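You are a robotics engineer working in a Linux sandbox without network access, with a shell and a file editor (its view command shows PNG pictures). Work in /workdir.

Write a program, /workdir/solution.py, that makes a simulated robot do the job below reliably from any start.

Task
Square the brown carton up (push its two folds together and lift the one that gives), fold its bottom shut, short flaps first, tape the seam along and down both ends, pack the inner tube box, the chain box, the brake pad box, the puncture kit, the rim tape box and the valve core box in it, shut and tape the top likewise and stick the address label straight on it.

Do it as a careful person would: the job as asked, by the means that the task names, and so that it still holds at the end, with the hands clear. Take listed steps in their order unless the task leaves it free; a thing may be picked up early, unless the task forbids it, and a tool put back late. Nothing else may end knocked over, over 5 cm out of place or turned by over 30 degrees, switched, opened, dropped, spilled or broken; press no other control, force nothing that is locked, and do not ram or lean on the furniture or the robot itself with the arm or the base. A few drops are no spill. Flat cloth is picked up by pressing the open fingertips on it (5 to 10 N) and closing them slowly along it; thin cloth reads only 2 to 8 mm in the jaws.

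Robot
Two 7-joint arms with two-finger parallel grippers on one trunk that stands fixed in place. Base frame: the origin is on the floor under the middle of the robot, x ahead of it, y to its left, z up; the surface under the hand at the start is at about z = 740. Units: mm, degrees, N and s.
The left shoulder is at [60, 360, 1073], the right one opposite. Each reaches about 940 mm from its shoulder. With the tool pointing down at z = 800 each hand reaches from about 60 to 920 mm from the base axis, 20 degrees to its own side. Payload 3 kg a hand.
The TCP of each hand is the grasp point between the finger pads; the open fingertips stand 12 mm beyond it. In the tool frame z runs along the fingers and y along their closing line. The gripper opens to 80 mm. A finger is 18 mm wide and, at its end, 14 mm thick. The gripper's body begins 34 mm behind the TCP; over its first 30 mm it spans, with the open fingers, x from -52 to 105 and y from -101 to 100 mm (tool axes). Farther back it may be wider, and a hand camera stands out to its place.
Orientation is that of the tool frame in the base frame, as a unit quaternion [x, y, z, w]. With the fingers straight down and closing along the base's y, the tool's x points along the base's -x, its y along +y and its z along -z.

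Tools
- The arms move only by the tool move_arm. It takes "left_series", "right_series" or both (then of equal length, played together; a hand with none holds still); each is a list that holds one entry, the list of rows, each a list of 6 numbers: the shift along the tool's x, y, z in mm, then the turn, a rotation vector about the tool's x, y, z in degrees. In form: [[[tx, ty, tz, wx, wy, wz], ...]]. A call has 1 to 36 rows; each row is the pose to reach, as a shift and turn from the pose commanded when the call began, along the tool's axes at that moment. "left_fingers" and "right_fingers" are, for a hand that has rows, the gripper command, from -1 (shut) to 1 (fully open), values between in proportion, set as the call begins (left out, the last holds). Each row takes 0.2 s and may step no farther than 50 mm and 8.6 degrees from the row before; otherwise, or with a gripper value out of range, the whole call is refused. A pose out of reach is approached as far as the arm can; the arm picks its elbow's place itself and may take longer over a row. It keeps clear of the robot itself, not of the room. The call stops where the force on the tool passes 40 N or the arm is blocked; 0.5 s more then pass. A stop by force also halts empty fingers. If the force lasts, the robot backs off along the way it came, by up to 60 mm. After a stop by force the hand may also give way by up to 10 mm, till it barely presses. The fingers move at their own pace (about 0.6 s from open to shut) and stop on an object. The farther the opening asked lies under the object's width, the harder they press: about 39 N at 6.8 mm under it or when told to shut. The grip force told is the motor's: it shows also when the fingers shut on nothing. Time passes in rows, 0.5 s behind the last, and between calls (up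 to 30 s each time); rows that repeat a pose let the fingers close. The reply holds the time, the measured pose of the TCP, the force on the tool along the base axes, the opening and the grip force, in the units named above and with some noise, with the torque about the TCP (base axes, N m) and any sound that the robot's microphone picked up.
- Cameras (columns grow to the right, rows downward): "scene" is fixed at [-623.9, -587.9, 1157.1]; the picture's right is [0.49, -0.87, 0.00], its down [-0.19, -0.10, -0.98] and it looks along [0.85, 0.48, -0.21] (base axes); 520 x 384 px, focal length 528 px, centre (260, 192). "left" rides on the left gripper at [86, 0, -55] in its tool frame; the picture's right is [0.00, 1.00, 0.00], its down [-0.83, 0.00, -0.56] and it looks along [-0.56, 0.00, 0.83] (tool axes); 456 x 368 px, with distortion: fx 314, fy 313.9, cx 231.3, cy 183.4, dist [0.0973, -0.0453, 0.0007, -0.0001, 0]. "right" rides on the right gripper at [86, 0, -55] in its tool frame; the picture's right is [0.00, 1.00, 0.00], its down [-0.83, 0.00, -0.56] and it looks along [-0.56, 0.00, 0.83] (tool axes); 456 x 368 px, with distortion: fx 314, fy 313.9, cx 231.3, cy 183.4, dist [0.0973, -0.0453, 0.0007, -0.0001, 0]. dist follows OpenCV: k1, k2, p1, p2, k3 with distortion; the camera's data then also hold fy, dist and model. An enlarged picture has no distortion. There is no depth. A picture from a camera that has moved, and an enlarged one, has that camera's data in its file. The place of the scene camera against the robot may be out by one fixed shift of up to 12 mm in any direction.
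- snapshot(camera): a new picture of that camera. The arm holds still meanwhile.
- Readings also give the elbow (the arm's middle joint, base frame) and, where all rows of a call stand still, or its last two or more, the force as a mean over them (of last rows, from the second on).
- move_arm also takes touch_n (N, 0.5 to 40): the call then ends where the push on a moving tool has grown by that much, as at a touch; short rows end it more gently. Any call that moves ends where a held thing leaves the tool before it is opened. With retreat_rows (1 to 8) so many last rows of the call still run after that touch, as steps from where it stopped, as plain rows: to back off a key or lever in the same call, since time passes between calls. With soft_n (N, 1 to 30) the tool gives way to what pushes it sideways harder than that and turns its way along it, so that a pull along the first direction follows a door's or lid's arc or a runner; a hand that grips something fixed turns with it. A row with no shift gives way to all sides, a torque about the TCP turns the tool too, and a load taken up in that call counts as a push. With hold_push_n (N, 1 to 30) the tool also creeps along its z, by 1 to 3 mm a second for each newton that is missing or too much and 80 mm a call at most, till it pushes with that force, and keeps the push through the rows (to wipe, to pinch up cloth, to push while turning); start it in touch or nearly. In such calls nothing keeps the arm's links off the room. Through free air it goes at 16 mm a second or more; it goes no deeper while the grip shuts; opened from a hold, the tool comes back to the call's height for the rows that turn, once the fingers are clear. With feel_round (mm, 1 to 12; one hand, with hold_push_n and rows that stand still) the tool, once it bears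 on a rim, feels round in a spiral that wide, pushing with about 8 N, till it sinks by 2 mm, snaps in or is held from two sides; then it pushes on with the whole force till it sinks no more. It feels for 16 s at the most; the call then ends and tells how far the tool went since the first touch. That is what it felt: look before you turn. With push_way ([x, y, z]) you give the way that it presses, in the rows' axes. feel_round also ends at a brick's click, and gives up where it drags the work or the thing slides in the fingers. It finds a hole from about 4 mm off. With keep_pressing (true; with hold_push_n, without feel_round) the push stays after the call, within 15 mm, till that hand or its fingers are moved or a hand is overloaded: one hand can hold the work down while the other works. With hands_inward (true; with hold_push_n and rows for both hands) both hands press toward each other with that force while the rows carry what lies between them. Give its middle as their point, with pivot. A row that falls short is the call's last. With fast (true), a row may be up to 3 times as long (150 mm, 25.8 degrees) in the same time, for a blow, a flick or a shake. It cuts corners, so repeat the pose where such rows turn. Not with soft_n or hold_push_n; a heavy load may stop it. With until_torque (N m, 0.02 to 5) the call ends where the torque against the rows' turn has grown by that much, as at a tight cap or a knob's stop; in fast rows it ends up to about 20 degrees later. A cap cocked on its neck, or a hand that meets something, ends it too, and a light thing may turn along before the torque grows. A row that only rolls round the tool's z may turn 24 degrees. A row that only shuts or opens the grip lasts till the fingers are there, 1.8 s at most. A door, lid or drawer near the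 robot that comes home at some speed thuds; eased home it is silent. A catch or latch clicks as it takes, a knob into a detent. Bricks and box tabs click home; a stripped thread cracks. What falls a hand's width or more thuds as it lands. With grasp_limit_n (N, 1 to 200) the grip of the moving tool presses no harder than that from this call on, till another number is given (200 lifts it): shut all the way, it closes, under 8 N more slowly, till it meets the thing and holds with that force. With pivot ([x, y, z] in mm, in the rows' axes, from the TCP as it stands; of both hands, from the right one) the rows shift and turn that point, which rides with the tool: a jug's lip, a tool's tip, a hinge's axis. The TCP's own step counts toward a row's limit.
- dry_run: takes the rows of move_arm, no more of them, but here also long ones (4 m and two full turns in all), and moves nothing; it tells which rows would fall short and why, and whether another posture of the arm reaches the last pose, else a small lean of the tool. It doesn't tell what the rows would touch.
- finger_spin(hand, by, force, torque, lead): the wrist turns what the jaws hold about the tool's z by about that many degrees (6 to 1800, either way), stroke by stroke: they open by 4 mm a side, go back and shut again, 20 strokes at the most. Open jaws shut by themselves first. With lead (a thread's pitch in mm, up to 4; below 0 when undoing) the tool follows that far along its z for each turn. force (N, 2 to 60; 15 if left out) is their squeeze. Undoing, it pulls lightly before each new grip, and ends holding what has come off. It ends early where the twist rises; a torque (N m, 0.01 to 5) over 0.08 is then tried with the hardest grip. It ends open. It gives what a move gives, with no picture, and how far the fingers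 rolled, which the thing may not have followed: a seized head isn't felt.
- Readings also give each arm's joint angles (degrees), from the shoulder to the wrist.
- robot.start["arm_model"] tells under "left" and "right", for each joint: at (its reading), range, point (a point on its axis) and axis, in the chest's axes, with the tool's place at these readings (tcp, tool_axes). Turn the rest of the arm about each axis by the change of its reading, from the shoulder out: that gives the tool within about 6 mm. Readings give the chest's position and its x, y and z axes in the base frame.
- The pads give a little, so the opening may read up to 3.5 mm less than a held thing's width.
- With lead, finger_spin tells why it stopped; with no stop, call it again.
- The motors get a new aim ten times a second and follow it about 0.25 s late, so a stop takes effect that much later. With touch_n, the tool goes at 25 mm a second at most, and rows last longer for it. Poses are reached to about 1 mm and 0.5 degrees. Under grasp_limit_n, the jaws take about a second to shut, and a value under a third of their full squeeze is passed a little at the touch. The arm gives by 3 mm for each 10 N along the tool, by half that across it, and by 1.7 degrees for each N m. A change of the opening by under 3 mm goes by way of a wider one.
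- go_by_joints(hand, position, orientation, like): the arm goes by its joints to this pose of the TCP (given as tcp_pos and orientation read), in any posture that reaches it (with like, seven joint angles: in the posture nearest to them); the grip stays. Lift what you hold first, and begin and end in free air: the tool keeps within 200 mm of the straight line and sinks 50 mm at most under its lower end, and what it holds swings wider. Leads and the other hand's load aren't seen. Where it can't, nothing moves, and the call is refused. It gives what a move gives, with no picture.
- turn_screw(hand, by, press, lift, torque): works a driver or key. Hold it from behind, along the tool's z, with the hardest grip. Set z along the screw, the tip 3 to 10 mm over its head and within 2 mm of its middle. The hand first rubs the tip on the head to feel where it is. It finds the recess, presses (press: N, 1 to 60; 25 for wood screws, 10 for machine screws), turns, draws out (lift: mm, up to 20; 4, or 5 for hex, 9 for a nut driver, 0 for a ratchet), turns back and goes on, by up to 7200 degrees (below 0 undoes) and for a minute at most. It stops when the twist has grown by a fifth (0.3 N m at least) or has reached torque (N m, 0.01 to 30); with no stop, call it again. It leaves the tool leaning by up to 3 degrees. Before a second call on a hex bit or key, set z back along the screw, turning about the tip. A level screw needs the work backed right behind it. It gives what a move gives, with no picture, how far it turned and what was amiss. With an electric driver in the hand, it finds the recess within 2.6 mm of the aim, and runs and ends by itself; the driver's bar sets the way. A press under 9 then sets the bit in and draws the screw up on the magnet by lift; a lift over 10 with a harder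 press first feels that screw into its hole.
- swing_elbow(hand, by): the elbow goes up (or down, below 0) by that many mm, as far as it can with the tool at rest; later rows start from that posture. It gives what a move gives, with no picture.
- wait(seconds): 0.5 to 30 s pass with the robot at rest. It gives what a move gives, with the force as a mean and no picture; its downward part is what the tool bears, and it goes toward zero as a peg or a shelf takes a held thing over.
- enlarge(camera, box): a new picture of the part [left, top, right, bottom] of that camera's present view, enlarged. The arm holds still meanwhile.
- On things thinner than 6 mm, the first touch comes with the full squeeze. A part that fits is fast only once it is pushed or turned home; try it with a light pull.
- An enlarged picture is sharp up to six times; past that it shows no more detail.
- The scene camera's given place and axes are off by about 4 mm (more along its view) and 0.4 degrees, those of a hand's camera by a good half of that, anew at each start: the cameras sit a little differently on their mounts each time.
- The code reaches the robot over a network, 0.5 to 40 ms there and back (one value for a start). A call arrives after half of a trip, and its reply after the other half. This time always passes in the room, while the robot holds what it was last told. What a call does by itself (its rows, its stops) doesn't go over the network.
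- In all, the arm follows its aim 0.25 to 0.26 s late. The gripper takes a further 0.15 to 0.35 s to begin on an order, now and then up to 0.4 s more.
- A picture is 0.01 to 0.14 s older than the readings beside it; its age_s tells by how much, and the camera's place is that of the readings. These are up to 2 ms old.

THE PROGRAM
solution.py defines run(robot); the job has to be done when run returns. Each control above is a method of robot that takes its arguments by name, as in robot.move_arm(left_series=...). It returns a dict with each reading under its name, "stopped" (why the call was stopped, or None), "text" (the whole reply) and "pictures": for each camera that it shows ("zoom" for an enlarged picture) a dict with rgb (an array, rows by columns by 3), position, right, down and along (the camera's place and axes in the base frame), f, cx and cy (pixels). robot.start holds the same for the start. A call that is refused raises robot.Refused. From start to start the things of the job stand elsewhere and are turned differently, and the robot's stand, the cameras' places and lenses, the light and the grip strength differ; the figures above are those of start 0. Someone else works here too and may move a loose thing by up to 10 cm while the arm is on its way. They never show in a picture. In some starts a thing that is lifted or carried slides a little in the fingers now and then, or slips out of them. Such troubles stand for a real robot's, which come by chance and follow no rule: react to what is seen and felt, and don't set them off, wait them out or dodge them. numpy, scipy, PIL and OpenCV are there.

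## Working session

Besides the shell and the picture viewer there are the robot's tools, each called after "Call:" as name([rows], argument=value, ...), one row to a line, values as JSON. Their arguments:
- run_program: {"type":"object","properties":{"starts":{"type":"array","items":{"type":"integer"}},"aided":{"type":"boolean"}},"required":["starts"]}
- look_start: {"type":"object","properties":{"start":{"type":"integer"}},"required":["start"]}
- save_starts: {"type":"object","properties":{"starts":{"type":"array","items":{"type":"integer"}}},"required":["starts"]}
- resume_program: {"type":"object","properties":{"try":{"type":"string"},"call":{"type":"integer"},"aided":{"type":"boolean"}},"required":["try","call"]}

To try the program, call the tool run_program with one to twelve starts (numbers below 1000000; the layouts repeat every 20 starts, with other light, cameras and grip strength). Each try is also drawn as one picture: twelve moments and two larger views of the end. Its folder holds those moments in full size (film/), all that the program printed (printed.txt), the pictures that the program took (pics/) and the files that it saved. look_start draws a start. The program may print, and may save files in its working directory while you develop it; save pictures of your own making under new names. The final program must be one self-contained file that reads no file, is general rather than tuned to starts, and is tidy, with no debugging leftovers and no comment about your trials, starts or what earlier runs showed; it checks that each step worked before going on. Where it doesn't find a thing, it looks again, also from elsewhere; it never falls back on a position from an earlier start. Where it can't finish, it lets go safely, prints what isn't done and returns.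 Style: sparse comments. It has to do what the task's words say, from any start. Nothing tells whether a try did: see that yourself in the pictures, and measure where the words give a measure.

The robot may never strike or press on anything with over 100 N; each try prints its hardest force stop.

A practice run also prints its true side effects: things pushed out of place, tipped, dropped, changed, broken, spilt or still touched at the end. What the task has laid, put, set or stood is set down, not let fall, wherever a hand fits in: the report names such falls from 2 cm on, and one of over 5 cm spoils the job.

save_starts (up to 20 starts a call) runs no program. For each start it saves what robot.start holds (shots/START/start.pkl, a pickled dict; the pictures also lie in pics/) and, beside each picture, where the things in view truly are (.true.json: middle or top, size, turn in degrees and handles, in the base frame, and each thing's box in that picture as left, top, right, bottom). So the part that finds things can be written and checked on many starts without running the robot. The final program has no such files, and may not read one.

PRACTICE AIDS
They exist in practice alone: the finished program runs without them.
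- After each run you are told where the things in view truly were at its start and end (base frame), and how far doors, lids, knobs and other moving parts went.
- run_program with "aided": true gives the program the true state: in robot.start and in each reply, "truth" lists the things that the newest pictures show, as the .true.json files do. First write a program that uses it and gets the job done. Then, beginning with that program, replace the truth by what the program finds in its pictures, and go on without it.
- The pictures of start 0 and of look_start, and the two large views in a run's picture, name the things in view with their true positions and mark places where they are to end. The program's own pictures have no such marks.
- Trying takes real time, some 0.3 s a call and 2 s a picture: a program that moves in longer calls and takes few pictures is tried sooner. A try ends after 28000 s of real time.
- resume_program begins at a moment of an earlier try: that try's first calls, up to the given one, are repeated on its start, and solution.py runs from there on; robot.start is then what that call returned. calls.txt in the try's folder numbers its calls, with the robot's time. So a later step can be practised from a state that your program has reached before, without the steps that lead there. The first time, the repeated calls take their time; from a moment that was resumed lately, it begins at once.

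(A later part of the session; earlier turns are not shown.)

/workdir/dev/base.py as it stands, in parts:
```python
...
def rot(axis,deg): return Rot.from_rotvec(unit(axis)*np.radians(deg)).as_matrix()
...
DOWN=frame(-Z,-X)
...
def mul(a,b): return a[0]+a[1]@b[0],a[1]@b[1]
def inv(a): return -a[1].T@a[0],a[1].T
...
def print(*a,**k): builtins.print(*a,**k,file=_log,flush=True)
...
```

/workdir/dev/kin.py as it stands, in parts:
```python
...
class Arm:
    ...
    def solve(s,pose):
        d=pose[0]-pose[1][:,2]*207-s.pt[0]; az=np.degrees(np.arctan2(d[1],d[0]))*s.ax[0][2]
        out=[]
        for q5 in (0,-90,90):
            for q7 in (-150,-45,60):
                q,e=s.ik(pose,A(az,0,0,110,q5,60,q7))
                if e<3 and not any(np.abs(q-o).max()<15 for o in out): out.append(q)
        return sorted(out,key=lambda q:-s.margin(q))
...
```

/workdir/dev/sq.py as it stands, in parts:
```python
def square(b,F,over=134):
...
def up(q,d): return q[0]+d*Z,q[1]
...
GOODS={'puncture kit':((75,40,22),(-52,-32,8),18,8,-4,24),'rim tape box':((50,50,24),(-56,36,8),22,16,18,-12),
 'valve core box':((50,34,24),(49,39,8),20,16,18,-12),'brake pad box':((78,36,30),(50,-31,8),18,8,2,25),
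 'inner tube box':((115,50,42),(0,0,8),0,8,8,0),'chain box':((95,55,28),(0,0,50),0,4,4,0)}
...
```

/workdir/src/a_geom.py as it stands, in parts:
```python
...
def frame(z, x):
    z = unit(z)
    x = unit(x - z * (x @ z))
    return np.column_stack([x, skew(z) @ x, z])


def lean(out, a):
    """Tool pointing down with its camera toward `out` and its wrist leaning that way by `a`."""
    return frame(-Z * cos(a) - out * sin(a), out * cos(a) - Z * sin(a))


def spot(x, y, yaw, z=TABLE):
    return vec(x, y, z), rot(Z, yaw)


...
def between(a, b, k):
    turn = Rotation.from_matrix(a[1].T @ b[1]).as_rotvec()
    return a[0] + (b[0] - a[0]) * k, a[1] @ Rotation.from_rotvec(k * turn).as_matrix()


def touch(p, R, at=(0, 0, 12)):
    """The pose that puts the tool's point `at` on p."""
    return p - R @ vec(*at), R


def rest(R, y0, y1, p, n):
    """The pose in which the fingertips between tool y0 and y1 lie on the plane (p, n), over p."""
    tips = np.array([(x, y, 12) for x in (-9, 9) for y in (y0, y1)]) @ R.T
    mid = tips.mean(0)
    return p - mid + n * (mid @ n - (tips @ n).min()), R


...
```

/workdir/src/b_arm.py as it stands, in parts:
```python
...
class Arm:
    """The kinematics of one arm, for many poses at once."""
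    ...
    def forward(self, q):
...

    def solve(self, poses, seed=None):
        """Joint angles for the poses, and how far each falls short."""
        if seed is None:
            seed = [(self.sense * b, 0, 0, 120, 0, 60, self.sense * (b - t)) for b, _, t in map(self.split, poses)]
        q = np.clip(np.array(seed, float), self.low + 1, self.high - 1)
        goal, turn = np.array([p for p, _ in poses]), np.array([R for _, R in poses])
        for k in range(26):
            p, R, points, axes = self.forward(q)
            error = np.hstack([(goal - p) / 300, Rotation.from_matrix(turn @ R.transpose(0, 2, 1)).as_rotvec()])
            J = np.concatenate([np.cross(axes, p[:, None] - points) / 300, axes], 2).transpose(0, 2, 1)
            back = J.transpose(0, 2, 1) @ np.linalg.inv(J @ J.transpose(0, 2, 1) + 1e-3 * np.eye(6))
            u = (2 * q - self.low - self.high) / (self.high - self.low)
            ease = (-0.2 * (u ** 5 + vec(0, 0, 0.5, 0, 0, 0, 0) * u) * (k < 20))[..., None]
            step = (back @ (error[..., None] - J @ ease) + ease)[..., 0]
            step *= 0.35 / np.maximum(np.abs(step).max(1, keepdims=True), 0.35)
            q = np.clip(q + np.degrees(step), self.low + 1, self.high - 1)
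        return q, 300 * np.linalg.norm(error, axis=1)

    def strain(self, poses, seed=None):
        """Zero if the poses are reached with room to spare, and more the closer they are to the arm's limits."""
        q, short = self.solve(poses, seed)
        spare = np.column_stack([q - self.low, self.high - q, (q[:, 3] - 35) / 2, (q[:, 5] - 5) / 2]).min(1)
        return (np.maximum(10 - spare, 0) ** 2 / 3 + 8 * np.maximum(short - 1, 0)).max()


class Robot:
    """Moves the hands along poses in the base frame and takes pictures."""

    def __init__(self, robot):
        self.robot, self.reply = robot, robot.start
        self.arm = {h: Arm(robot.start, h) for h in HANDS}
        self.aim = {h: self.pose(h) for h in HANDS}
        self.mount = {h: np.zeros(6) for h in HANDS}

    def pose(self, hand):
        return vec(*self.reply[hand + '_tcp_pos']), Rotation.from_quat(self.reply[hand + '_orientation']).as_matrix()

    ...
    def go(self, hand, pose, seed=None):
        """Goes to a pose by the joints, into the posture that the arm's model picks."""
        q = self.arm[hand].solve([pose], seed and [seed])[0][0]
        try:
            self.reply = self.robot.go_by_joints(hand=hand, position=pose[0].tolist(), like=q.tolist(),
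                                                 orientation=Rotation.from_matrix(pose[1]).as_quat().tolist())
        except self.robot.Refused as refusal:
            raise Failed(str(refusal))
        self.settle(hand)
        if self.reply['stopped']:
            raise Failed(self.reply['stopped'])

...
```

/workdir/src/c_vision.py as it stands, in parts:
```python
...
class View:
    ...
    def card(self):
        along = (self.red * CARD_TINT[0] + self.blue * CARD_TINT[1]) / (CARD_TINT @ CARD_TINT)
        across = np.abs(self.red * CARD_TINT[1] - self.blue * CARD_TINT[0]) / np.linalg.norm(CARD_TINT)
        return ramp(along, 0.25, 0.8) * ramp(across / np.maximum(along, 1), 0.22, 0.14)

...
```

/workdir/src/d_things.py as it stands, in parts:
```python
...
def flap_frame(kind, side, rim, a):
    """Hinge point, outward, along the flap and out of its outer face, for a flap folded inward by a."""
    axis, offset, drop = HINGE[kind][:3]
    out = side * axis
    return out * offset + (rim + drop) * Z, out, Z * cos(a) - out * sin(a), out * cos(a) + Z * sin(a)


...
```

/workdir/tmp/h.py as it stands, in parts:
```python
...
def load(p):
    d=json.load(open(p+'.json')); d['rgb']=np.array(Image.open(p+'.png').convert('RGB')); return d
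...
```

View /workdir/runs/049_start2/film.png

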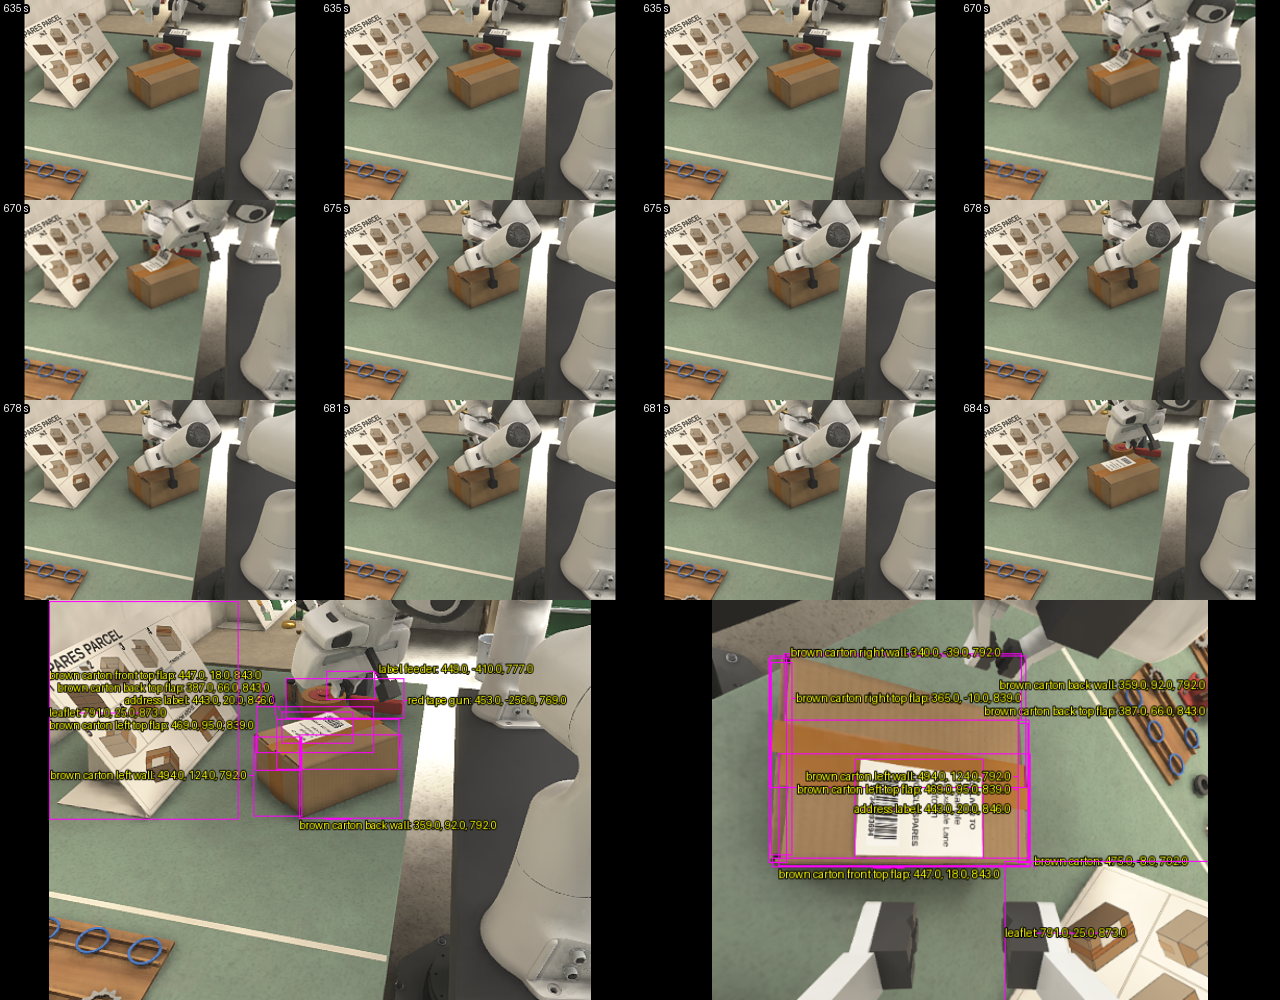

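```bash
cd /workdir; cat > src/e_poses.py <<'E'


# ---------------------------------------------------------------- hand poses in the carton's frame
# side is 1 for the left hand and -1 for the right one; press is how far the aim lies inside the card.

TUBE_STANDING = vec(0, 78.5, 126.5), rot(Z, -90) @ rot(Y, 90)
TUBE_GRIP, END_GRIP = 90, 100
GUN_GRIP = vec(-184, 33, 2), DOWN
GUN_PICK = GUN_GRIP[0], rot(X, -8) @ DOWN
LABEL_GRIP_SEED = -34, 8, 2, 161, 80, 56, -31
PACKING = {  # place of the box's underside, roll and pitch there, pitch and offset of the grasp
    'puncture kit': ((-52, -32, 8), 18, 8, -4, 24),
    'rim tape box': ((-56, 36, 8), 22, 16, 18, -12),
    'valve core box': ((49, 39, 8), 20, 16, 18, -12),
    'brake pad box': ((50, -31, 8), 18, 8, 2, 25),
    'inner tube box': ((0, 0, 4), 0, 8, 8, 0),
    'chain box': ((0, 0, 46), 0, 4, 4, 0),
}


def on_fold(side, opening, tip, hinge, press, dz=0):
    """On a fold of the flat carton, opened by `opening`, its lower long wall tipped by `tip` about y = hinge."""
    if side > 0:
        p = vec(-20, hinge + 220 * cos(tip) + 3.5 * sin(min(opening, 90)) - press, 2.5 + 220 * sin(tip) + dz)
        return touch(p, lean(Y, np.clip(opening - tip - 48, 0, 70)), (-9, 0, 12))
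    p = vec(-20, hinge - 150 * cos(opening - tip) + press, 4.2 + 150 * sin(opening - tip) + dz)
    return touch(p, rot(X, 7 + tip) @ DOWN, (0, -40, 12))


def squaring(opening):
    """The arguments of on_fold while the carton is opened and pressed past square."""
    return (opening, np.interp(opening, (35, 60, 80, 100, 130, 160), (0, 17, 28, 35, 42, 40)),
            np.interp(opening, (0, 40, 100, 130), (-110, -135, -190, -210)),
            np.interp(opening, (8, 20, 60, 90), (7, 3.5, 2, 1)))


def on_tube(side, press):
    return touch(vec(0, side * (113.5 - press), TUBE_GRIP), rot(Y, -35) @ lean(side * Y, 48), (-9, 0, 12))


def on_end(side, press, height, tilt):
    edge = -9 if tilt < 90 else 9
    return touch(vec(side * (113.5 - press), 0, height - edge), lean(side * X, tilt), (edge, 0, 12))


def on_wall(side, press, rim):
    return touch(vec(0, side * (78.5 - press), rim - 22), lean(side * Y, 25), (-9, 0, 12))


def on_short(side, rim, a, off=0, away=0):
    """One finger on the outer face of a short flap that is folded inward by a."""
    hinge, out, along, face = flap_frame('short', side, rim, a)
    R = frame(-Z * cos(15) - out * sin(15), Y)
    if a < 0:
        return touch(hinge + 72 * along + (1 + off) * face + away * out, R, (0, -side * 58, -10))
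    p = hinge + np.interp(a, (0, 30, 110, 150), (50, 42, 42, 33)) * along + (1 + off) * face + away * out
    return rest(R, -side * 40, -side * 54, p, face)


def on_long(side, rim, a, off=0, away=0):
    """Both fingers on the outer face of a long flap that is folded inward by a."""
    hinge, out, along, face = flap_frame('long', side, rim, a)
    if a < -28:
        return touch(hinge + 76 * along + (3.5 + off) * face + away * out, lean(out, 28), (-9, 0, -18))
    return rest(lean(out, 28), -30, 30, hinge + 45 * along + (3.5 + off) * face + away * out, face)


def in_flap(side, kind, a, off=0):
    """Both fingers on the inner face of a top flap that is bent outward by a."""
    hinge, out, along, face = flap_frame(kind, side, RIM_UPRIGHT, -a)
    return rest(lean(out, 15), -27, 27, hinge + (HINGE[kind][3] - 20) * along - off * face, -face)


def on_seam(rim, dz):
    return touch(vec(-60, 0, rim + 3.5 + dz), lean(X, 0))


def beside_seam(rim, dz):
    return rest(lean(Y, 45), -30, 30, vec(20, 58, rim + 3.5 + dz), Z)


def taping(rim, x, z, tilt):
    """The hand that holds the gun's roller at x along the seam and z over the rim, its handle tilted ahead."""
    ahead, behind = X * sin(tilt) - Z * cos(tilt), X * cos(tilt) + Z * sin(tilt)
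    return mul((vec(x, 0, rim + z), np.column_stack([ahead, behind, np.cross(ahead, behind)])), GUN_GRIP)


def on_label(p, curl=52):
    """The fingers at the label's free end, coming from its right side, the end bent up by `curl`."""
    closing, along = vec(sin(curl), 0, cos(curl)), vec(-cos(curl), 0, sin(curl))
    return touch(vec(*p), frame(Y - along, Y + along))


def box_grasp(name, size):
    pitch, offset = PACKING[name][3:]
    return touch(vec(0, offset, size[2] / 2 - 12), lean(Y, -pitch))


def box_release(name, size):
    """The hand that sets a box down in the carton, tilted so that the hand's body stays over the opening."""
    (x, y, z), roll, pitch = PACKING[name][:3]
    grasp = box_grasp(name, size)
    R = rot(Y, -roll * np.sign(x)) @ lean(Y, -pitch) @ grasp[1].T
    return mul((vec(x, y, z + np.abs(R[2]) @ (size[1], size[0], size[2]) / 2), R), grasp)


def flipping(start, end, k):
    """The carton's pose and the hands' tilt when the share k of the turn from bottom up to upright is done."""
    level = between(start, end, k)
    R = level[1] @ rot(X, 180 * k)
    return (level[0] + 190 * Z - R[:, 2] * END_GRIP, R), np.interp(k, (0, 0.35, 0.7, 1), (54, 90, 90, 116))


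def both(pose, *cases):
    return [[pose(side, *case) for case in cases] for side in (1, -1)]
E
python3 - <<'E'
import re
s=open('/workdir/src/b_arm.py').read()
s=s.replace('''        """Zero if the poses are reached with room to spare, and more the closer they are to the arm's limits."""''','''        """For each pose, zero if it is reached with room to spare, and more the closer it is to the arm's limits."""''')
s=s.replace("return (np.maximum(10 - spare, 0) ** 2 / 3 + 8 * np.maximum(short - 1, 0)).max()","return np.maximum(10 - spare, 0) ** 2 / 3 + 8 * np.maximum(short - 1, 0)")
open('/workdir/src/b_arm.py','w').write(s)
E
cat > tmp/k3.py <<'E'
exec(open('/workdir/tmp/o.py').read())
st=pickle.load(open('/workdir/shots/2/start.pkl','rb')); ARM={h:Arm(st,h) for h in HANDS}
def join(*w): return [sum((x[i] for x in w),[]) for i in (0,1)]
def tapew(rim): return [[on_seam(rim,0),beside_seam(rim,0)],[taping(rim,*a) for a in((150,30,0),(127,-52,0),(0,15,10),(-104,15,56),(-127,-50,56),(-160,-50,20),(-160,83,20))]]
fl=[flipping(spot(0,0,0,0),spot(0,0,0,0),k) for k in(0,.5,1)]
W={'shortB':both(on_short,(177,0),(177,160)),'longB':both(on_long,(177,0,0,18),(177,90)),'wallB':both(on_wall,(-15,177)),'endB':both(on_end,(-15,150,20)),
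'tapeB':tapew(177),'tapeT':tapew(101),'shortT':both(on_short,(101,-66,0,18),(101,135)),'longT':both(on_long,(101,-66,0,30),(101,90)),'splay':join(both(in_flap,('long',115)),both(in_flap,('short',120))),
'flip':[[up(mul(T,on_end(s,0,END_GRIP,t)),dz) for (T,t),dz in zip(fl,(-90,0,-111))] for s in(1,-1)],
'pack':[[box_release(n,GOODS[n][0]) for n in GOODS],[]],
'stand':[[mul(TUBE_STANDING,on_tube(s,-15))] for s in(1,-1)],
'label':[[rest(lean(Y,50),-19,19,vec(25,-25,104.5),Z)],[on_label((1,-36,204),52),on_label((-41,-36,134),58)]]}
XS=range(360,641,40); YS=range(200,-121,-40); YAWS=(30,45,60,75,90,105)
def smap(w):
    P=[spot(x,y,a) for x in XS for a in YAWS for y in YS]; tot=0; out=[]
    for h,ps in zip(HANDS,w):
        out.append(ARM[h].strain([mul(p,q) for p in P for q in ps]).reshape(len(P),-1).max(1) if ps else np.zeros(len(P)))
    return np.array(out).reshape(2,len(XS),len(YAWS),len(YS))
if __name__=='__main__':
  for n in sys.argv[1:]:
    t=time.time(); m=smap(W[n]); print(n,'%.1fs'%(time.time()-t)); print('    '+' '.join('%-9d'%a for a in YAWS))
    for i,x in list(enumerate(XS))[::-1]:
        print(x,' '.join(''.join('.' if max(l,r)<2 else ('B' if min(l,r)>15 else 'L' if l>15 else 'R' if r>15 else 'l' if l>r else 'r') for l,r in zip(m[0,i,j],m[1,i,j])) for j in range(len(YAWS))))
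E
python3 tmp/k3.py stand shortB longB wallB endB tapeB tapeT flip splay pack shortT longT label
```

```text
stand 0.6s
    30        45        60        75        90        105      
640 LLLLLLLLL LLLLLLLLL LLLLLLLLL LLLLLLLLL ......... RRRRRRRRR
600 LLLLLLLLL LLLLLLLLL LLLLLLLLL ........l ......... RRr......
560 LLLLLLLLL LLLLLLLLL LLLLLLLLL ......... ......... .........
520 LLLLLLLLL LLLLLLLLL ........L ......... ......... .........
480 BBLLLLLLB ....lLLLL ......... ......... ......... .........
440 RRRRLLBBB .......rL ......... ......... ......... .........
400 RRRRRRRBB ....rrRRR ......... ......... ......... .........
360 RRRRRRRRB ...rRRRRR .....rrrr ......... ......... .........
shortB 1.1s
    30        45        60        75        90        105      
640 ..rlLLLBB ..rrrrrrL ......... ......... ......... .........
600 .rrrrRRBB .rrrrrrrr ..rrrrrr. ......... ......... .........
560 RRRrRRRRR rrrrRRRRR .rrrrrrrr ......... ......... .........
520 RRRRRRRRR rrrRRRRRR rrrrrrrrr ..rrr.... ......... ......lll
480 RRRRRRRRR rrRRRRRRR rrrRRRRrr rrrrrrr.. ......... ....lllll
440 RRRRRRRRR rRRRRRRRR rRRRRRRRR rrrrrrrrr ......... lllllllll
400 RRRRRRRRR RRRRRRRRR RRRRRRRRR rrrrrrrRR .rrr...ll LLLLlllll
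360 RRRRRRRRR RRRRRRRRR RRRRRRRRR rRRRRRRRR LLLllrrrR LLLLLLLLL
longB 0.9s
    30        45        60        75        90        105      
640 ....lllll RRRLLLLLl BBBBBBBLl BBBBBRRRR BBRRRRRRR RRRRRRRRR
600 ...llllll RlLLLLLLL BBBBLLLLl BBBBBBRll BBRRRRRRR RRRRRRRRR
560 ..lllllll lLLLLLLLL BBLLLLLLL BBBBLLlll BBRRRRr.. RRRRRRRr.
520 .llllLLLL LLLLLLLLL LLLLLLLLL BBLLLllll BBRRr.... RRRRRr...
480 .lllLLLLL LLLLLLLLL LLLLLLLLL BLLLLllll BBRl..... RRRR.....
440 LLLLLLLLL LLLLLLLLL LLLLLLLLL LLLLLlll. BLLl..... BRR......
400 LLLLLLLLL LLLLLLLLL LLLLLLLLl LLLLlll.. LLLl..... BB.....l.
360 LLLLLLLLL LLLLLLLLL LLLLLLLll LLLLLl... LLLL..... BLl..llll
wallB 0.4s
    30        45        60        75        90        105      
640 ...llllll RRLLLLLLL BBBBBLLLL BBBBBBBRr BBBRRRRRR RRRRRRRRR
600 ..llllllL rlLLLLLLL BBBLLLLLL BBBBBLLll BBBRRRRr. RRRRRRRRr
560 ..llllLLL lLLLLLLLL BLLLLLLLL BBBLLLLll BBRRRl... RRRRRR...
520 .llllLLLL LLLLLLLLL LLLLLLLLL BBLLLLlll BBRll.... RRRRr....
480 .llLLLLLL LLLLLLLLL LLLLLLLLL LLLLLllll BBlll.... RRR......
440 LLLLLLLLL LLLLLLLLL LLLLLLLLL LLLLLlll. BLll..... BR..ll...
400 LLLLLLLLL LLLLLLLLL LLLLLLLLl LLLLLll.. LLLl..... BL.lLLll.
360 LLLLLLLLL LLLLLLLLL LLLLLLLll LLLLLll.. LLLL..... LLllLLLLl
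endB 0.6s
    30        45        60        75        90        105      
640 .rrrRBBBB rrrrrRrrL .rrrrr... ......... ......... .........
600 rrrRRRRRB rrRRRRRRr rrrrrrrr. ......... ......... .........
560 rrrRRRRRR rRRRRRRRR rrrrrrrrr ......... ......... .........
520 rrrRRRRRR rRRRRRRRR rRRRRrrrr rrrr..... ......... .......ll
480 rrrRRRRRR RRRRRRRRR RRRRRRRrr rrrrrr... ......... .....llll
440 rrrRRRRRR RRRRRRRRR RRRRRRRRR rrrrrrr.r ......... lll.lllll
400 rrrrRRRRR RRRRRRRRR RRRRRRRRR rRrrrrrRR ......... LLLLlllll
360 rrrrRRRRR RRRRRRRRR RRRRRRRRR RRRRRRRRR LLLll.rrR LLLLLLLLL
tapeB 2.2s
    30        45        60        75        90        105      
640 RRRRRRRBB RRRRBBBBB RBBBBBBBB BBBBBBBBB BBBBBBRRR BBBBBRRRB
600 RRRRRRRBB RRRRBBBBB RBBBBBBBB BBBBBBBBB BBBBBBBRR BBBBBBBRR
560 RRRRRRRLL RRRRBBBBB BBBBBBBBB BBBBBBBBR BBBBBBBBR BBBBBBBBR
520 RRRRrllLL RRRRBBBLL BBBBBBBBB BBBBBBBBB BBBBBBBBB BBBBBBBBB
480 RRr.lllLL RRBBBLLLL BBBBBBBLL BBBBBBBBL BBBBBBBBB BBBBBBBBB
440 R..lrrrLL RBBLLLLLL BBBBBLLLL BBBBBBLLL BBBBBBBLL BBBBBBBLL
400 LLlRBBBBB BBLLLLLLL BBBLLLLLL BBBBBLLLL BBBBBBLLL BBBBBBLLL
360 LLBBBBBBB LLLLLLLLL BBLLLLLLL BBBBLLLLL BBBBBLLLL BBBBBLLLL
tapeT 2.2s
    30        45        60        75        90        105      
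640 RRRRRRBBB RRRRBBBBB RRBBBBBBB BBBBBBBBB BBBBBBBBB BBBBBBBRB
600 RRRRRRRBB RRRRRBBBB RRBBBBBBB BBBBBBBBB BBBBBBBBB BBBBBBBBR
560 RRRRRRRlL RRRRRBBBB RRBBBBBBB BBRBBBBBB BBBBBBBBB BBBBBBBBB
520 RRRRr.llL RRRRRRBLL BBBBBBBBB BBBBBBBBB BBBBBBBBB BBBBBBBBB
480 RRr...llL RRRRRLLLL BBBBBRBLL BBBBBBBBL BBBBBBBBB BBBBBBBBB
440 R.....rlL RRBLLLLLL BBBBB.LLL BBBBBBLLL BBBBBBBLL BBBBBBBLL
400 l..rRRRRB RLLLLLLLL BBBLLlLLL BBBBBLLLL BBBBBBLLL BBBBBBLLL
360 LLrRBBBBB LLLLLLLLL BBLLLLLLL BBBBLLLLL BBBBBLLLL BBBBBLLLL
flip 1.3s
    30        45        60        75        90        105      
640 BBBBBBBBB BBBBBBBBB RRRRR.... r........ ......... .........
600 BBBBBBBBB BBBBBBBBB RRRRR.... ......... ......... .........
560 BBBBBBBBB RRRRRRRRB RRRRR.... R........ ......... .........
520 BBBBBBBBB RRRRRRRRR RRRRRR... R........ ......... .........
480 RRRRRRRRB RRRRRRRRR RRRRRRrrr RR....... ......... .........
440 RRRRRRRRR RRRRRRRRR RRRRRRRRR RRR...... ......... ........L
400 RRRRRRRRR RRRRRRRRR RRRRRRRRR RRR..rrrr ......... .lllll..L
360 RRRRRRRRR RRRRRRRRR RRRRRRRRR RRRRRRRRR ......... LLLLLLLLL
splay 0.9s
    30        45        60        75        90        105      
640 rrRRRBBBB BBBBBBBRB BBBBBLLLl BBBBBBRll BBBBRRRRR BRRRRRRRR
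600 rrRRBBRRB LBBBBBBBB BBBBBBBBl BBBBLLLll BBBBBRl.. BBRRRRRll
560 rRBBBBBBB BBBBBBBBB BBBBBBBBB BBBLLLLll BBBBLlll. BBRRRllll
520 rBBBBBBBB BBBBBBBBB BBBBBBBBB BLLLLLLLl BBBLLlll. BBRRlllll
480 RBBBBBBBB BBBBBBBBB BBBBBBBBB BBBBBBLLl BLLLLllll BRrllLLLL
440 BBBBBBBBB BBBBBBBBB BBBBBBBBB BBBBBBBLl LLLLlllll BlllLLLLL
400 BBBBBBBBB BBBBBBBBB BBBBBBBBB BBBBBBBBr LLLlrrlll LLLLLLLLL
360 BBBBBBBBB BBBBBBBBB BBBBBBBBB BBBBBBBRR BBBBrrlLL LLLLLLLLL
pack 1.0s
    30        45        60        75        90        105      
640 ........L ........l ........l ........L ........L ........L
600 ......... ......... ......... ......... ......... .........
560 ......... ......... ......... ......... ......... .........
520 ......... ......... ......... ......... ......... .........
480 ......... ......... ......... ......... ......... ..llll...
440 l........ ......... ......... ......... ......... llllllll.
400 ll....... l........ l........ l........ ll.llll.. lllllllll
360 lll...... lll...... lll...... lll...... lllllllll llllLLLLl
shortT 0.9s
    30        45        60        75        90        105      
640 LBBBBBBBB RRRRRBBBB rrRRrrrrr ......... ......... .........
600 LBBBBBBBB RRRRRRRRR RRRRRRRRR rrrrrrrrr ......... ..lllllll
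560 RRRRRRBBB RRRRRRRRR RRRRRRRRR rrrrrrrrr ......... lllllllll
520 RRRRRRRRR RRRRRRRRR RRRRRRRRR rrrRRrrrr ...rrrll. llllllLLl
480 RRRRRRRRR RRRRRRRRR RRRRRRRRR RRRRRRRrr rrrrrrlll llllLLLLL
440 RRRRRRRRR RRRRRRRRR RRRRRRRRR RRRRRRRRr rrrrrrlll lllLLLLLL
400 rRRRRRRRR RRRRRRRRR RRRRRRRRR RRRRRRRRR rRRRrrlLL LLLLLLLLL
360 rRRRRRRRR RRRRRRRRR RRRRRRRRR RRRRRRRRR RRRBRBLBL LLLLLLLLL
longT 0.6s
    30        45        60        75        90        105      
640 llllLLLLL BBBBBLLLL BBBBBBBBB BBBBBBBBB BBBBBBRRR BBBRRRRRR
600 lllLLLLLL BBLLLLLLL BBBBBBBLL BBBBBBBBB BBBBBBRRR BBBBRRRRR
560 lllLLLLLL LLLLLLLLL BBBLLLLLL BBBBBBBLL BBBBBBRRR BBBBBRRRR
520 lllLLLLLL LLLLLLLLL BLLLLLLLL BBBBLLLLL BBBBBBBll BBBBBBRRr
480 lllLLLLLL LLLLLLLLL LLLLLLLLL BBBLLLLLL BBBBBLLL. BBBBBBLl.
440 LLLLLLLLL LLLLLLLLL LLLLLLLLL BLLLLLLLL BBBLLLLLl BBBBBLLLl
400 LLLLLLLLL LLLLLLLLL LLLLLLLLL LLLLLLLLL BBLLLLLLL BBBLLLLLl
360 LLLLLLLLL LLLLLLLLL LLLLLLLLL LLLLLLLLL BLLLLLLLL BBLLLLLLL
label 0.8s
    30        45        60        75        90        105      
640 ...llLLLL .llLLLLLL LLLLLLLLL BBBBLLLLL BBBBBBBBB BBBBBBBRR
600 ....lLLLL ..lLLLLLL LLLLLLLLL BLLLLLLLL BBBBBLLLL BBBBBBBBR
560 .....lLLL ....LLLLL .LLLLLLLL LLLLLLLLL BBBLLLLLL BBBBBLLLL
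520 ......lLL ....LLLLL .lLLLLLLL LLlLLLLLL BLLLLLLLL BBBLLLLLL
480 .......LL ....LLLLL .LLLLLLLL LLLLLLLLL LLLLLLLLL BBLLLLLLL
440 .......LL ....LLLLL LLLLLlLLL LLLLLLLLL LLLLLLLLL LLLLLLLLL
400 .......LL ..LLLLLLL LLLL.LLLL LL.LLLLLL LLLLLLLLL LLLLLLLLL
360 .......LL LLLLLLLLL LLLLLLLLL LLLLLLLLL LLLLLLLLL LLLLLLLLL
```

```bash
cd /workdir; cat > tmp/k4.py <<'E'
__name__='x'
exec(open('/workdir/tmp/k3.py').read())
print(ARM['left'].low,ARM['left'].high, ARM['left'].sense, ARM['right'].sense)
for n,p in (('longB',(400,0,90)),('longB',(415,45,47)),('longB',(480,100,75)),('tapeB',(415,45,47)),('tapeT',(540,0,35)),('longT',(400,0,85)),('shortT',(400,0,85)),('splay',(400,0,87)),('shortB',(440,0,60)),('label',(415,45,47))):
    print(n,p)
    for h,ps in zip(HANDS,W[n]):
        P=[mul(spot(*p),q) for q in ps]; q,e=ARM[h].solve(P); s=ARM[h].strain(P)
        for a,b,c in zip(q,e,s): print('  ',h,np.round(a).astype(int),'%.1f %.0f'%(b,c))
E
python3 tmp/k4.py; cat dev/kin.py | head -50
```

```text
[-164.  -99. -164.    6. -164.  -33. -209.] [164.  99. 164. 174. 164. 179. 119.] -1.0 1.0
longB (400, 0, 90)
   left [ 51 -16  12 155 -41  34  96] 0.0 0
   left [ 47  -3   4 149 -54  27  99] 0.0 0
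   right [  31   24    3   98   14   82 -151] 0.0 0
   right [  36   17    2  114   17   71 -151] 0.0 0
longB (415, 45, 47)
   left [ 42 -32   0 173   5   7  -5] 53.2 445
   left [ 48  -8  -5 165   6  -5  -7] 0.0 74
   right [  28   11    2  119   30   62 -125] 0.0 0
   right [  36   12    2  125   35   53 -123] 0.0 0
longB (480, 100, 75)
   left [ 28 -26   6 170 -35  11  51] 0.0 17
   left [ 11  -5  15 155 -59   5  69] 0.0 35
   right [  31   42    3   71   19   87 -135] 0.0 0
   right [  36   34    3   89   21   75 -135] 0.0 0
tapeB (415, 45, 47)
   left [ 49   0   0 141   0  39 -84] 0.0 0
   left [ 62  -2 -29 173 -10 -32   0] 24.9 462
   right [ 25  45   8  67  79 102  67] 0.0 0
   right [ 25  46   8  76  76 101  57] 0.0 0
   right [ 24  15   1 114  75 107  39] 0.0 0
   right [ 14 -10  -4 154  59 110 -25] 0.0 0
   right [ 13  -2  -4 156  55 105 -35] 0.0 0
   right [ 18  -3  -4 147  62 108  11] 0.0 0
   right [ 18 -18  -5 144  68 116  29] 0.0 0
tapeT (540, 0, 35)
   left [  42   24    0  120    0   36 -102] 0.0 0
   left [  31   18    3  132  130   19 -148] 0.0 3
   right [ 15  77  18  26  70 101  79] 1.8 78
   right [ 15  70  11  46  74 100  64] 0.0 6
   right [ 12  30   5 102  75 102  36] 0.0 0
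   right [  7   9  -2 144  63 103 -33] 0.0 0
   right [  6  18  -2 145  61  99 -41] 0.0 0
   right [  9  15  -1 137  66 102   5] 0.0 0
   right [  9  -2  -3 138  69 109  21] 0.0 0
longT (400, 0, 85)
   left [ 62   1   3 158 -76  25 118] 72.6 600
   left [ 55   9  -8 146 -77  18 116] 0.0 18
   right [  25   42    5   89   13   73 -151] 0.0 0
   right [  34   24    4  118   20   61 -150] 0.0 0
shortT (400, 0, 85)
   left [ 19   2  -1 158  43  22 -28] 0.0 1
   left [ 32  12   5 151  53  15 -19] 0.0 8
   right [ 28  -3  -5 166  53  16 -23] 0.0 7
   right [ 35  10   6 154  63  11 -16] 0.0 17
splay (400, 0, 87)
   left [ 66   8 -10 154 -51  14 102] 0.0 11
   left [  31    8    2  155   53   16 -111] 0.0 7
   right [  30   32    5  109    8   51 -148] 0.0 0
   right [  35    7    1  157   60   13 -109] 0.0 11
shortB (440, 0, 60)
   left [ 20   4   1 131  20  49 -22] 0.0 0
   left [ 23  12   2 134  24  38 -24] 0.0 0
   right [ 33 -27   4 168  18  26  51] 0.0 6
   right [ 44  -6  -2 165  31   8  41] 0.0 23
label (415, 45, 47)
   left [ 31  25   4 159  -6 -32  -3] 144.7 1420
   right [ 30   8   2 135  79  54  -2] 0.0 0
   right [ 28  13   3 139  80  52  -6] 0.0 0
def skew(a): return np.array([[0,-a[2],a[1]],[a[2],0,-a[0]],[-a[1],a[0],0]])
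class Arm:
    def __init__(s,start,h):
        m=start['arm_model'][h]; c=A(*start['chest position'])
        s.at=A(*m['at']); s.lo,s.hi=np.array(m['range']).T
        s.pt=np.array(m['point'])+c; s.ax=np.array([unit(a) for a in m['axis']])
        s.K=[skew(a) for a in s.ax]; s.K2=[k@k for k in s.K]
        s.tcp=A(*m['tcp'])+c; T=np.array(m['tool_axes']); s.R=frame(T[2],T[0])
    def fk(s,q):
        R=np.eye(3); t=np.zeros(3); P=[]; W=[]
        for i,a in enumerate(np.radians(q-s.at)):
            P.append(R@s.pt[i]+t); W.append(R@s.ax[i])
            R=R@(np.eye(3)+np.sin(a)*s.K[i]+(1-np.cos(a))*s.K2[i]); t=P[-1]-R@s.pt[i]
        return R@s.tcp+t,R@s.R,np.array(P),np.array(W)
    def ik(s,pose,q,n=60,pull=.15):
        q=np.array(q,float); mid=(s.lo+s.hi)/2; half=(s.hi-s.lo)/2
        for k in range(n):
            p,R,P,W=s.fk(q)
            e=np.r_[(pose[0]-p)/300,Rot.from_matrix(pose[1]@R.T).as_rotvec()]
            J=np.vstack([np.cross(W,p-P).T/300,W.T])
            Ji=J.T@np.linalg.inv(J@J.T+1e-3*np.eye(6))
            u=(q-mid)/half
            g=-pull*(u**5+A(0,0,.5,0,0,0,0)*u)*(k<n-8)
            d=Ji@e+g-Ji@(J@g)
            d*=min(1,.35/np.abs(d).max())
            q=np.clip(q+np.degrees(d),s.lo+1,s.hi-1)
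            if np.abs(d).max()<2e-3 and np.abs(e).max()<3e-3: break
        return q,np.linalg.norm(e)*300
    def margin(s,q): return min((q-s.lo).min(),(s.hi-q).min())
    def solve(s,pose):
        d=pose[0]-pose[1][:,2]*207-s.pt[0]; az=np.degrees(np.arctan2(d[1],d[0]))*s.ax[0][2]
        out=[]
        for q5 in (0,-90,90):
            for q7 in (-150,-45,60):
                q,e=s.ik(pose,A(az,0,0,110,q5,60,q7))
                if e<3 and not any(np.abs(q-o).max()<15 for o in out): out.append(q)
        return sorted(out,key=lambda q:-s.margin(q))
def go(b,h,pose,like=None):
    import pickle
    arm=Arm(b.r.start if 'arm_model' in b.r.start else pickle.load(open('/workdir/shots/2/start.pkl','rb')),h)
    if like is None: q=arm.solve(pose)[0]
    else: q=arm.ik(pose,A(*like))[0]
    rep=b.take(b.r.go_by_joints(hand=h,position=[float(v) for v in pose[0]],orientation=[float(v) for v in Rot.from_matrix(pose[1]).as_quat()],like=[float(v) for v in q]))
    b.cmd[h]=pose if not rep['stopped'] else b.pose(h)
    if rep['stopped']: print('GO',rep['stopped'])
    return rep
```

```bash
cd /workdir; python3 - <<'E'
s=open('/workdir/src/b_arm.py').read()
a=s.index('    def solve(self, poses, seed=None):'); b=s.index('class Robot:')
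s=s[:a]+'''    def descend(self, poses, seeds):
        """Joint angles for the poses near the seeds, and the strain: zero with room to spare, more near a limit."""
        q = np.clip(np.array(seeds, float), self.low + 1, self.high - 1)
        goal, turn = np.array([p for p, _ in poses]), np.array([R for _, R in poses])
        for k in range(26):
            p, R, points, axes = self.forward(q)
            error = np.hstack([(goal - p) / 300, Rotation.from_matrix(turn @ R.transpose(0, 2, 1)).as_rotvec()])
            J = np.concatenate([np.cross(axes, p[:, None] - points) / 300, axes], 2).transpose(0, 2, 1)
            back = J.transpose(0, 2, 1) @ np.linalg.inv(J @ J.transpose(0, 2, 1) + 1e-3 * np.eye(6))
            u = (2 * q - self.low - self.high) / (self.high - self.low)
            ease = (-0.2 * u ** 5 * (k < 20))[..., None]
            step = (back @ (error[..., None] - J @ ease) + ease)[..., 0]
            step *= 0.35 / np.maximum(np.abs(step).max(1, keepdims=True), 0.35)
            q = np.clip(q + np.degrees(step), self.low + 1, self.high - 1)
        spare = np.column_stack([q - self.low, self.high - q, (q[:, 3] - 35) / 2, (q[:, 5] + 10) / 2]).min(1)
        return q, np.maximum(10 - spare, 0) ** 2 / 3 + 8 * np.maximum(300 * np.linalg.norm(error, axis=1) - 1, 0)

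    def solve(self, poses):
        """Joint angles and strain for each pose, with the elbow up where that will do and else swung outward."""
        seeds = np.array([(self.sense * b, 0, 0, 120, 0, 60, self.sense * (b - t)) for b, _, t in map(self.split, poses)])
        q, strain = self.descend(poses, seeds)
        hard = np.flatnonzero(strain > 3)
        if len(hard):
            swing = vec(0, -55, 0, 35, 0, -20, 0) + self.sense * vec(90, 0, -100, 0, -60, 0, 10)
            other, more = self.descend([poses[i] for i in hard], seeds[hard] + swing)
            better = more + 3 < strain[hard]
            q[hard[better]], strain[hard[better]] = other[better], more[better] + 3
        return q, strain

    def strain(self, poses):
        return self.solve(poses)[1]


'''+s[b:]
s=s.replace("q = self.arm[hand].solve([pose], seed and [seed])[0][0]","q = (self.arm[hand].descend([pose], [seed]) if seed else self.arm[hand].solve([pose]))[0][0]")
open('/workdir/src/b_arm.py','w').write(s)
E
sed -i "s/'.' if max(l,r)<2 else/'.' if max(l,r)<2 else ':' if max(l,r)<6 else/" tmp/k3.py
python3 tmp/k3.py longB wallB shortB endB tapeB tapeT splay shortT longT label
```

```text
longB 1.4s
    30        45        60        75        90        105      
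640 ......... RRR...... RRRRRRR:. RRRRRRRRR RRRRRRRRR RRRRRRRRR
600 ......... R........ RRRR::... RRRRRRR.. RRRRRRRRR RRRRRRRRR
560 ......... ....:::.. RR::::... RRRR:.... RRRRRR:.. RRRRRRR:.
520 ......... :..:::::. :::::::.. RRr...... RRRR:.... RRRRRr...
480 ......... ll::::::: LLl:::... BLl:..... BRR...... RRRR.....
440 lll::.::: LLLl::::: LLLL::... LLLl..... BLl...... BRR......
400 LLLLl:::: LLLLL:::: LLLLL:... LLLL:.... LLL:..... BB.......
360 LLLLLl::: LLLLLL::: LLLLLl:.. LLLLL.... LLLl..... BLl..::::
wallB 0.8s
    30        45        60        75        90        105      
640 ......... RRr...... RRRRRr:.. RRRRRRRRr RRRRRRRRR RRRRRRRRR
600 ......... r...::::. RRR:::::. RRRRRr... RRRRRRR:. RRRRRRRR:
560 ......... ....::::: R:::::::. RRR:..... RRRRR.... RRRRRR...
520 ......... ..::::::: ::::::::. RR::..... RRR:..... RRRRr....
480 .......:: l:::::::: l::::::.. l:::..... RR....... RRR......
440 ll:.::::: LLl:::::: LLl:::... LLl:..... BL:...... BR..::...
400 LLLl::::: LLLL::::: LLLL::... LLLl:.... LLL:..... Bl.:::::.
360 LLLLL:::: LLLLL:::: LLLLL:... LLLLl.... LLLl..... LLl::::::
shortB 1.4s
    30        45        60        75        90        105      
640 ...lLLLLL .......:L ......... ......... ......... .........
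600 ......:LL ......... ......... ......... ......... .........
560 RRR:..... ......... ......... ......... ......... .........
520 RRRrrr.rR .......:: ......... ......... ......... .........
480 RRRRRRrRR ......rRR .......:: ......... ......... .........
440 RRRRRrRRR :....RRRR .....:rRR ........: ......... :::......
400 RRRR.RRRR R:R.rRRRR ....rRRRR .....:rRR ......... llll::...
360 RRrR:RRRR RRR:RRRRR ...rRRRRR ....rRRRR lll::.:rr LLLLLl:..
endB 0.7s
    30        45        60        75        90        105      
640 ....lLLLL ........L ......... ......... ......... .........
600 ......:lL ......... ......... ......... ......... .........
560 ......::: ......... ......... ......... ......... .........
520 .....:::: ....:::.: ......... ......... ......... .........
480 .....:::r ...:::::r ........: ......... ......... .........
440 .....::RR ...:::rRR .....::rR ........: ......... :::......
400 .....:RRR ...::rRRR .::::rRRR ......:rR ......... lLll::...
360 ....:rRRR ...::RRRR .:::rRRRR ....:rRRR lll::.:rr LLLLLl:..
tapeB 3.2s
    30        45        60        75        90        105      
640 RRRRRRRRR RRRRRRRRR RRRRRRRRR RRRRRRRRR RRRRRRRRR BRRRRRRRB
600 RRRRRRRRR RRRRRRRRR RRRRRRRRR RRRRRRRRR RRRBRRRRR BRRRRRRRR
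560 RRRRRRRr: RRRRRRRRR RRRRRRRRR RRRRRRRRR RRBBRRRRR BRRRRRRRR
520 RRRR:.... RRRRRRRr: RRRRRRRRR RRRRRRBRR RRBBRRRRR BRRRRRRRR
480 RR:...... RRRRR:::: RRRRRRR:: RRRRRBBRr RBBBRRRRR RRRRRRRRR
440 R..:rrRr: RRR:::::: BBRRR:::: BRRRBBLl: RBBRRRR:: BRRRRRRr:
400 LLrRRRRRR BBLl::::: BBBr::::L BBRBBLLl: BBBRRR::: BBRRRR:::
360 LLBBRRRRR LLLLlr::: BBLL:::LL BBBBLLl:: BBBBR:::: BBBRR::::
tapeT 3.0s
    30        45        60        75        90        105      
640 RRRRRRRRR RRRRRRRRR RRRRRRRRR RRRRRRRRR RRRRRRRRR RBRRRRRRB
600 RRRRRRRRR RRRRRRRRR RRRRRRRRR RRRRRRRRR RRRRRBRRR RBRRRRRRR
560 RRRRRRR:: RRRRRRRRR RRRRRRRRR RRRRRRRRR RRRRRBRRR RBBRRRRRR
520 RRRR:...: RRRRRRRr: RRRRRRRRR RRRRRRRRR RRRRBBRRR BBBRRRRRR
480 RR:.....: RRRRR:::: RRRRRRR:: RRRRRRRRL RRRRBBRRR BBRRRRRRR
440 R.....:.: RRR:::::: BRRRR.::: RRRRRRrLL RRRBBRR:: BBRRRRR::
400 :..rRRRRR RLl:::::: BBRr::::: BBRRR:LLl BRBBBR::: BRRRRR:::
360 LLrRRRRRR LLLL::::: BBLl::::: BBRR:LLLl BBBBR:::: BBRRR::::
splay 1.4s
    30        45        60        75        90        105      
640 ....:LLLL RR:...::L RRRRR.... RRRRRRR:. RRRRRRRRR RRRRRRRRR
600 ....:::lL r.::::::: RRr:::... RRRRr.... RRRRRR:.. RRRRRRR..
560 ...:::::: .:::::::: R::::::.. RRR::.... RRRR:.... RRRRR:...
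520 ..::::::: .:::::::: ::::::::. R:::::... RRR...... RRRR.....
480 ..::::::: .:::::::: ::::::::. ::::::... Rr....... RRr......
440 :.::::::R ll::::::r Ll::::::. ll:...... l........ Rr:......
400 LLl:::rRR LLl:::rRR LLl::::rR LLl:....: LL:...... Ll:::..::
360 LLLL::RRR LLLL:rRRR LLLl::rRR LLLl..:rR LLL::...: LLLl::.::
shortT 1.0s
    30        45        60        75        90        105      
640 LLLLLLLLL :::llLLLL ......... ......... ......... .........
600 LLLLLBBBB .::rr:::l ......... ......... ......... .........
560 ..:rRRBBB ::rrrrrrr ......... ......... ......... .........
520 ..:RRRRRR :rrRRRRRR ::::::::: ......... ......... .........
480 ..RRRRRRR rrRRRRRRR rr:rrrrRR ......... ......... .........
440 .RRRRRRRR rrRRRRRRR rrrRRRRRR ...:.:::: ......... .:::::.:.
400 ...rRRRRR rRRRRRRRR rRRRRRRRR :::rrRRRR ......... lLLLLll::
360 ...rRRRRR RRRRRRRRR RRRRRRRRR :rrrRRRRR ::::::rrr LLLLLLLl:
longT 1.5s
    30        45        60        75        90        105      
640 .......:: RRRRR:::: RRRRRRRRR RRRRRRRRR RRRRRRRRR RRRRRRRRR
600 .......:: RR::::::: RRRRRRR:: RRRRRRRRR RRRRRRRRR RRRRRRRRR
560 .....:::: .:::::::: RRRr::::: RRRRRRRr. RRRRRRRRR RRRRRRRRR
520 ....::::: ..::::::: Rr::::::: RRRRr:::. RRRRRRR:. RRRRRRRRr
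480 ....::::: lLl:::::: LLL:::::: BBR:::::: RRRRR:::. RRRRRR:..
440 LLl..:::: LLLLl:::: LLLL::::: BLL:::::: BBR:::::: BRRRR:::.
400 LLLLLl::: LLLLLl::: LLLLl:::: LLLl::::: BBLl::::: BBRr:::::
360 LLLLLLl:: LLLLLL::: LLLLLl::: LLLLL:::: BLLl::::: BB:::::::
label 1.1s
    30        45        60        75        90        105      
640 .....:::: ...:::::: r:::::::: RRRR::::: RRRRRRRRR RBBRRRRRR
600 ......::: ...:::::: ::::::::: Rr::::::: RRRRRLl:: RBBRRRRRR
560 ......::: ....::::: .:::::::: ::::::::: RRr::Lll: RBBBRr:::
520 .......:: ....::::: ..::::::: ::::::::: R::::LLl: RBBLl::::
480 .......:: ....::::: .:::::::: ::::::::L ::::LLLl: RBLLl::::
440 .......:: ....::::: ::::::::: ::::::::L ::::LLLl: :LLL:::::
400 .......:: ..::::::: ::::.:::: l:.::::LL :::LLLl:: LLLl:::::
360 .......:: ll::::::: LLl:::::: L:::::LLL ::LLLLl:: LLL::::::
```

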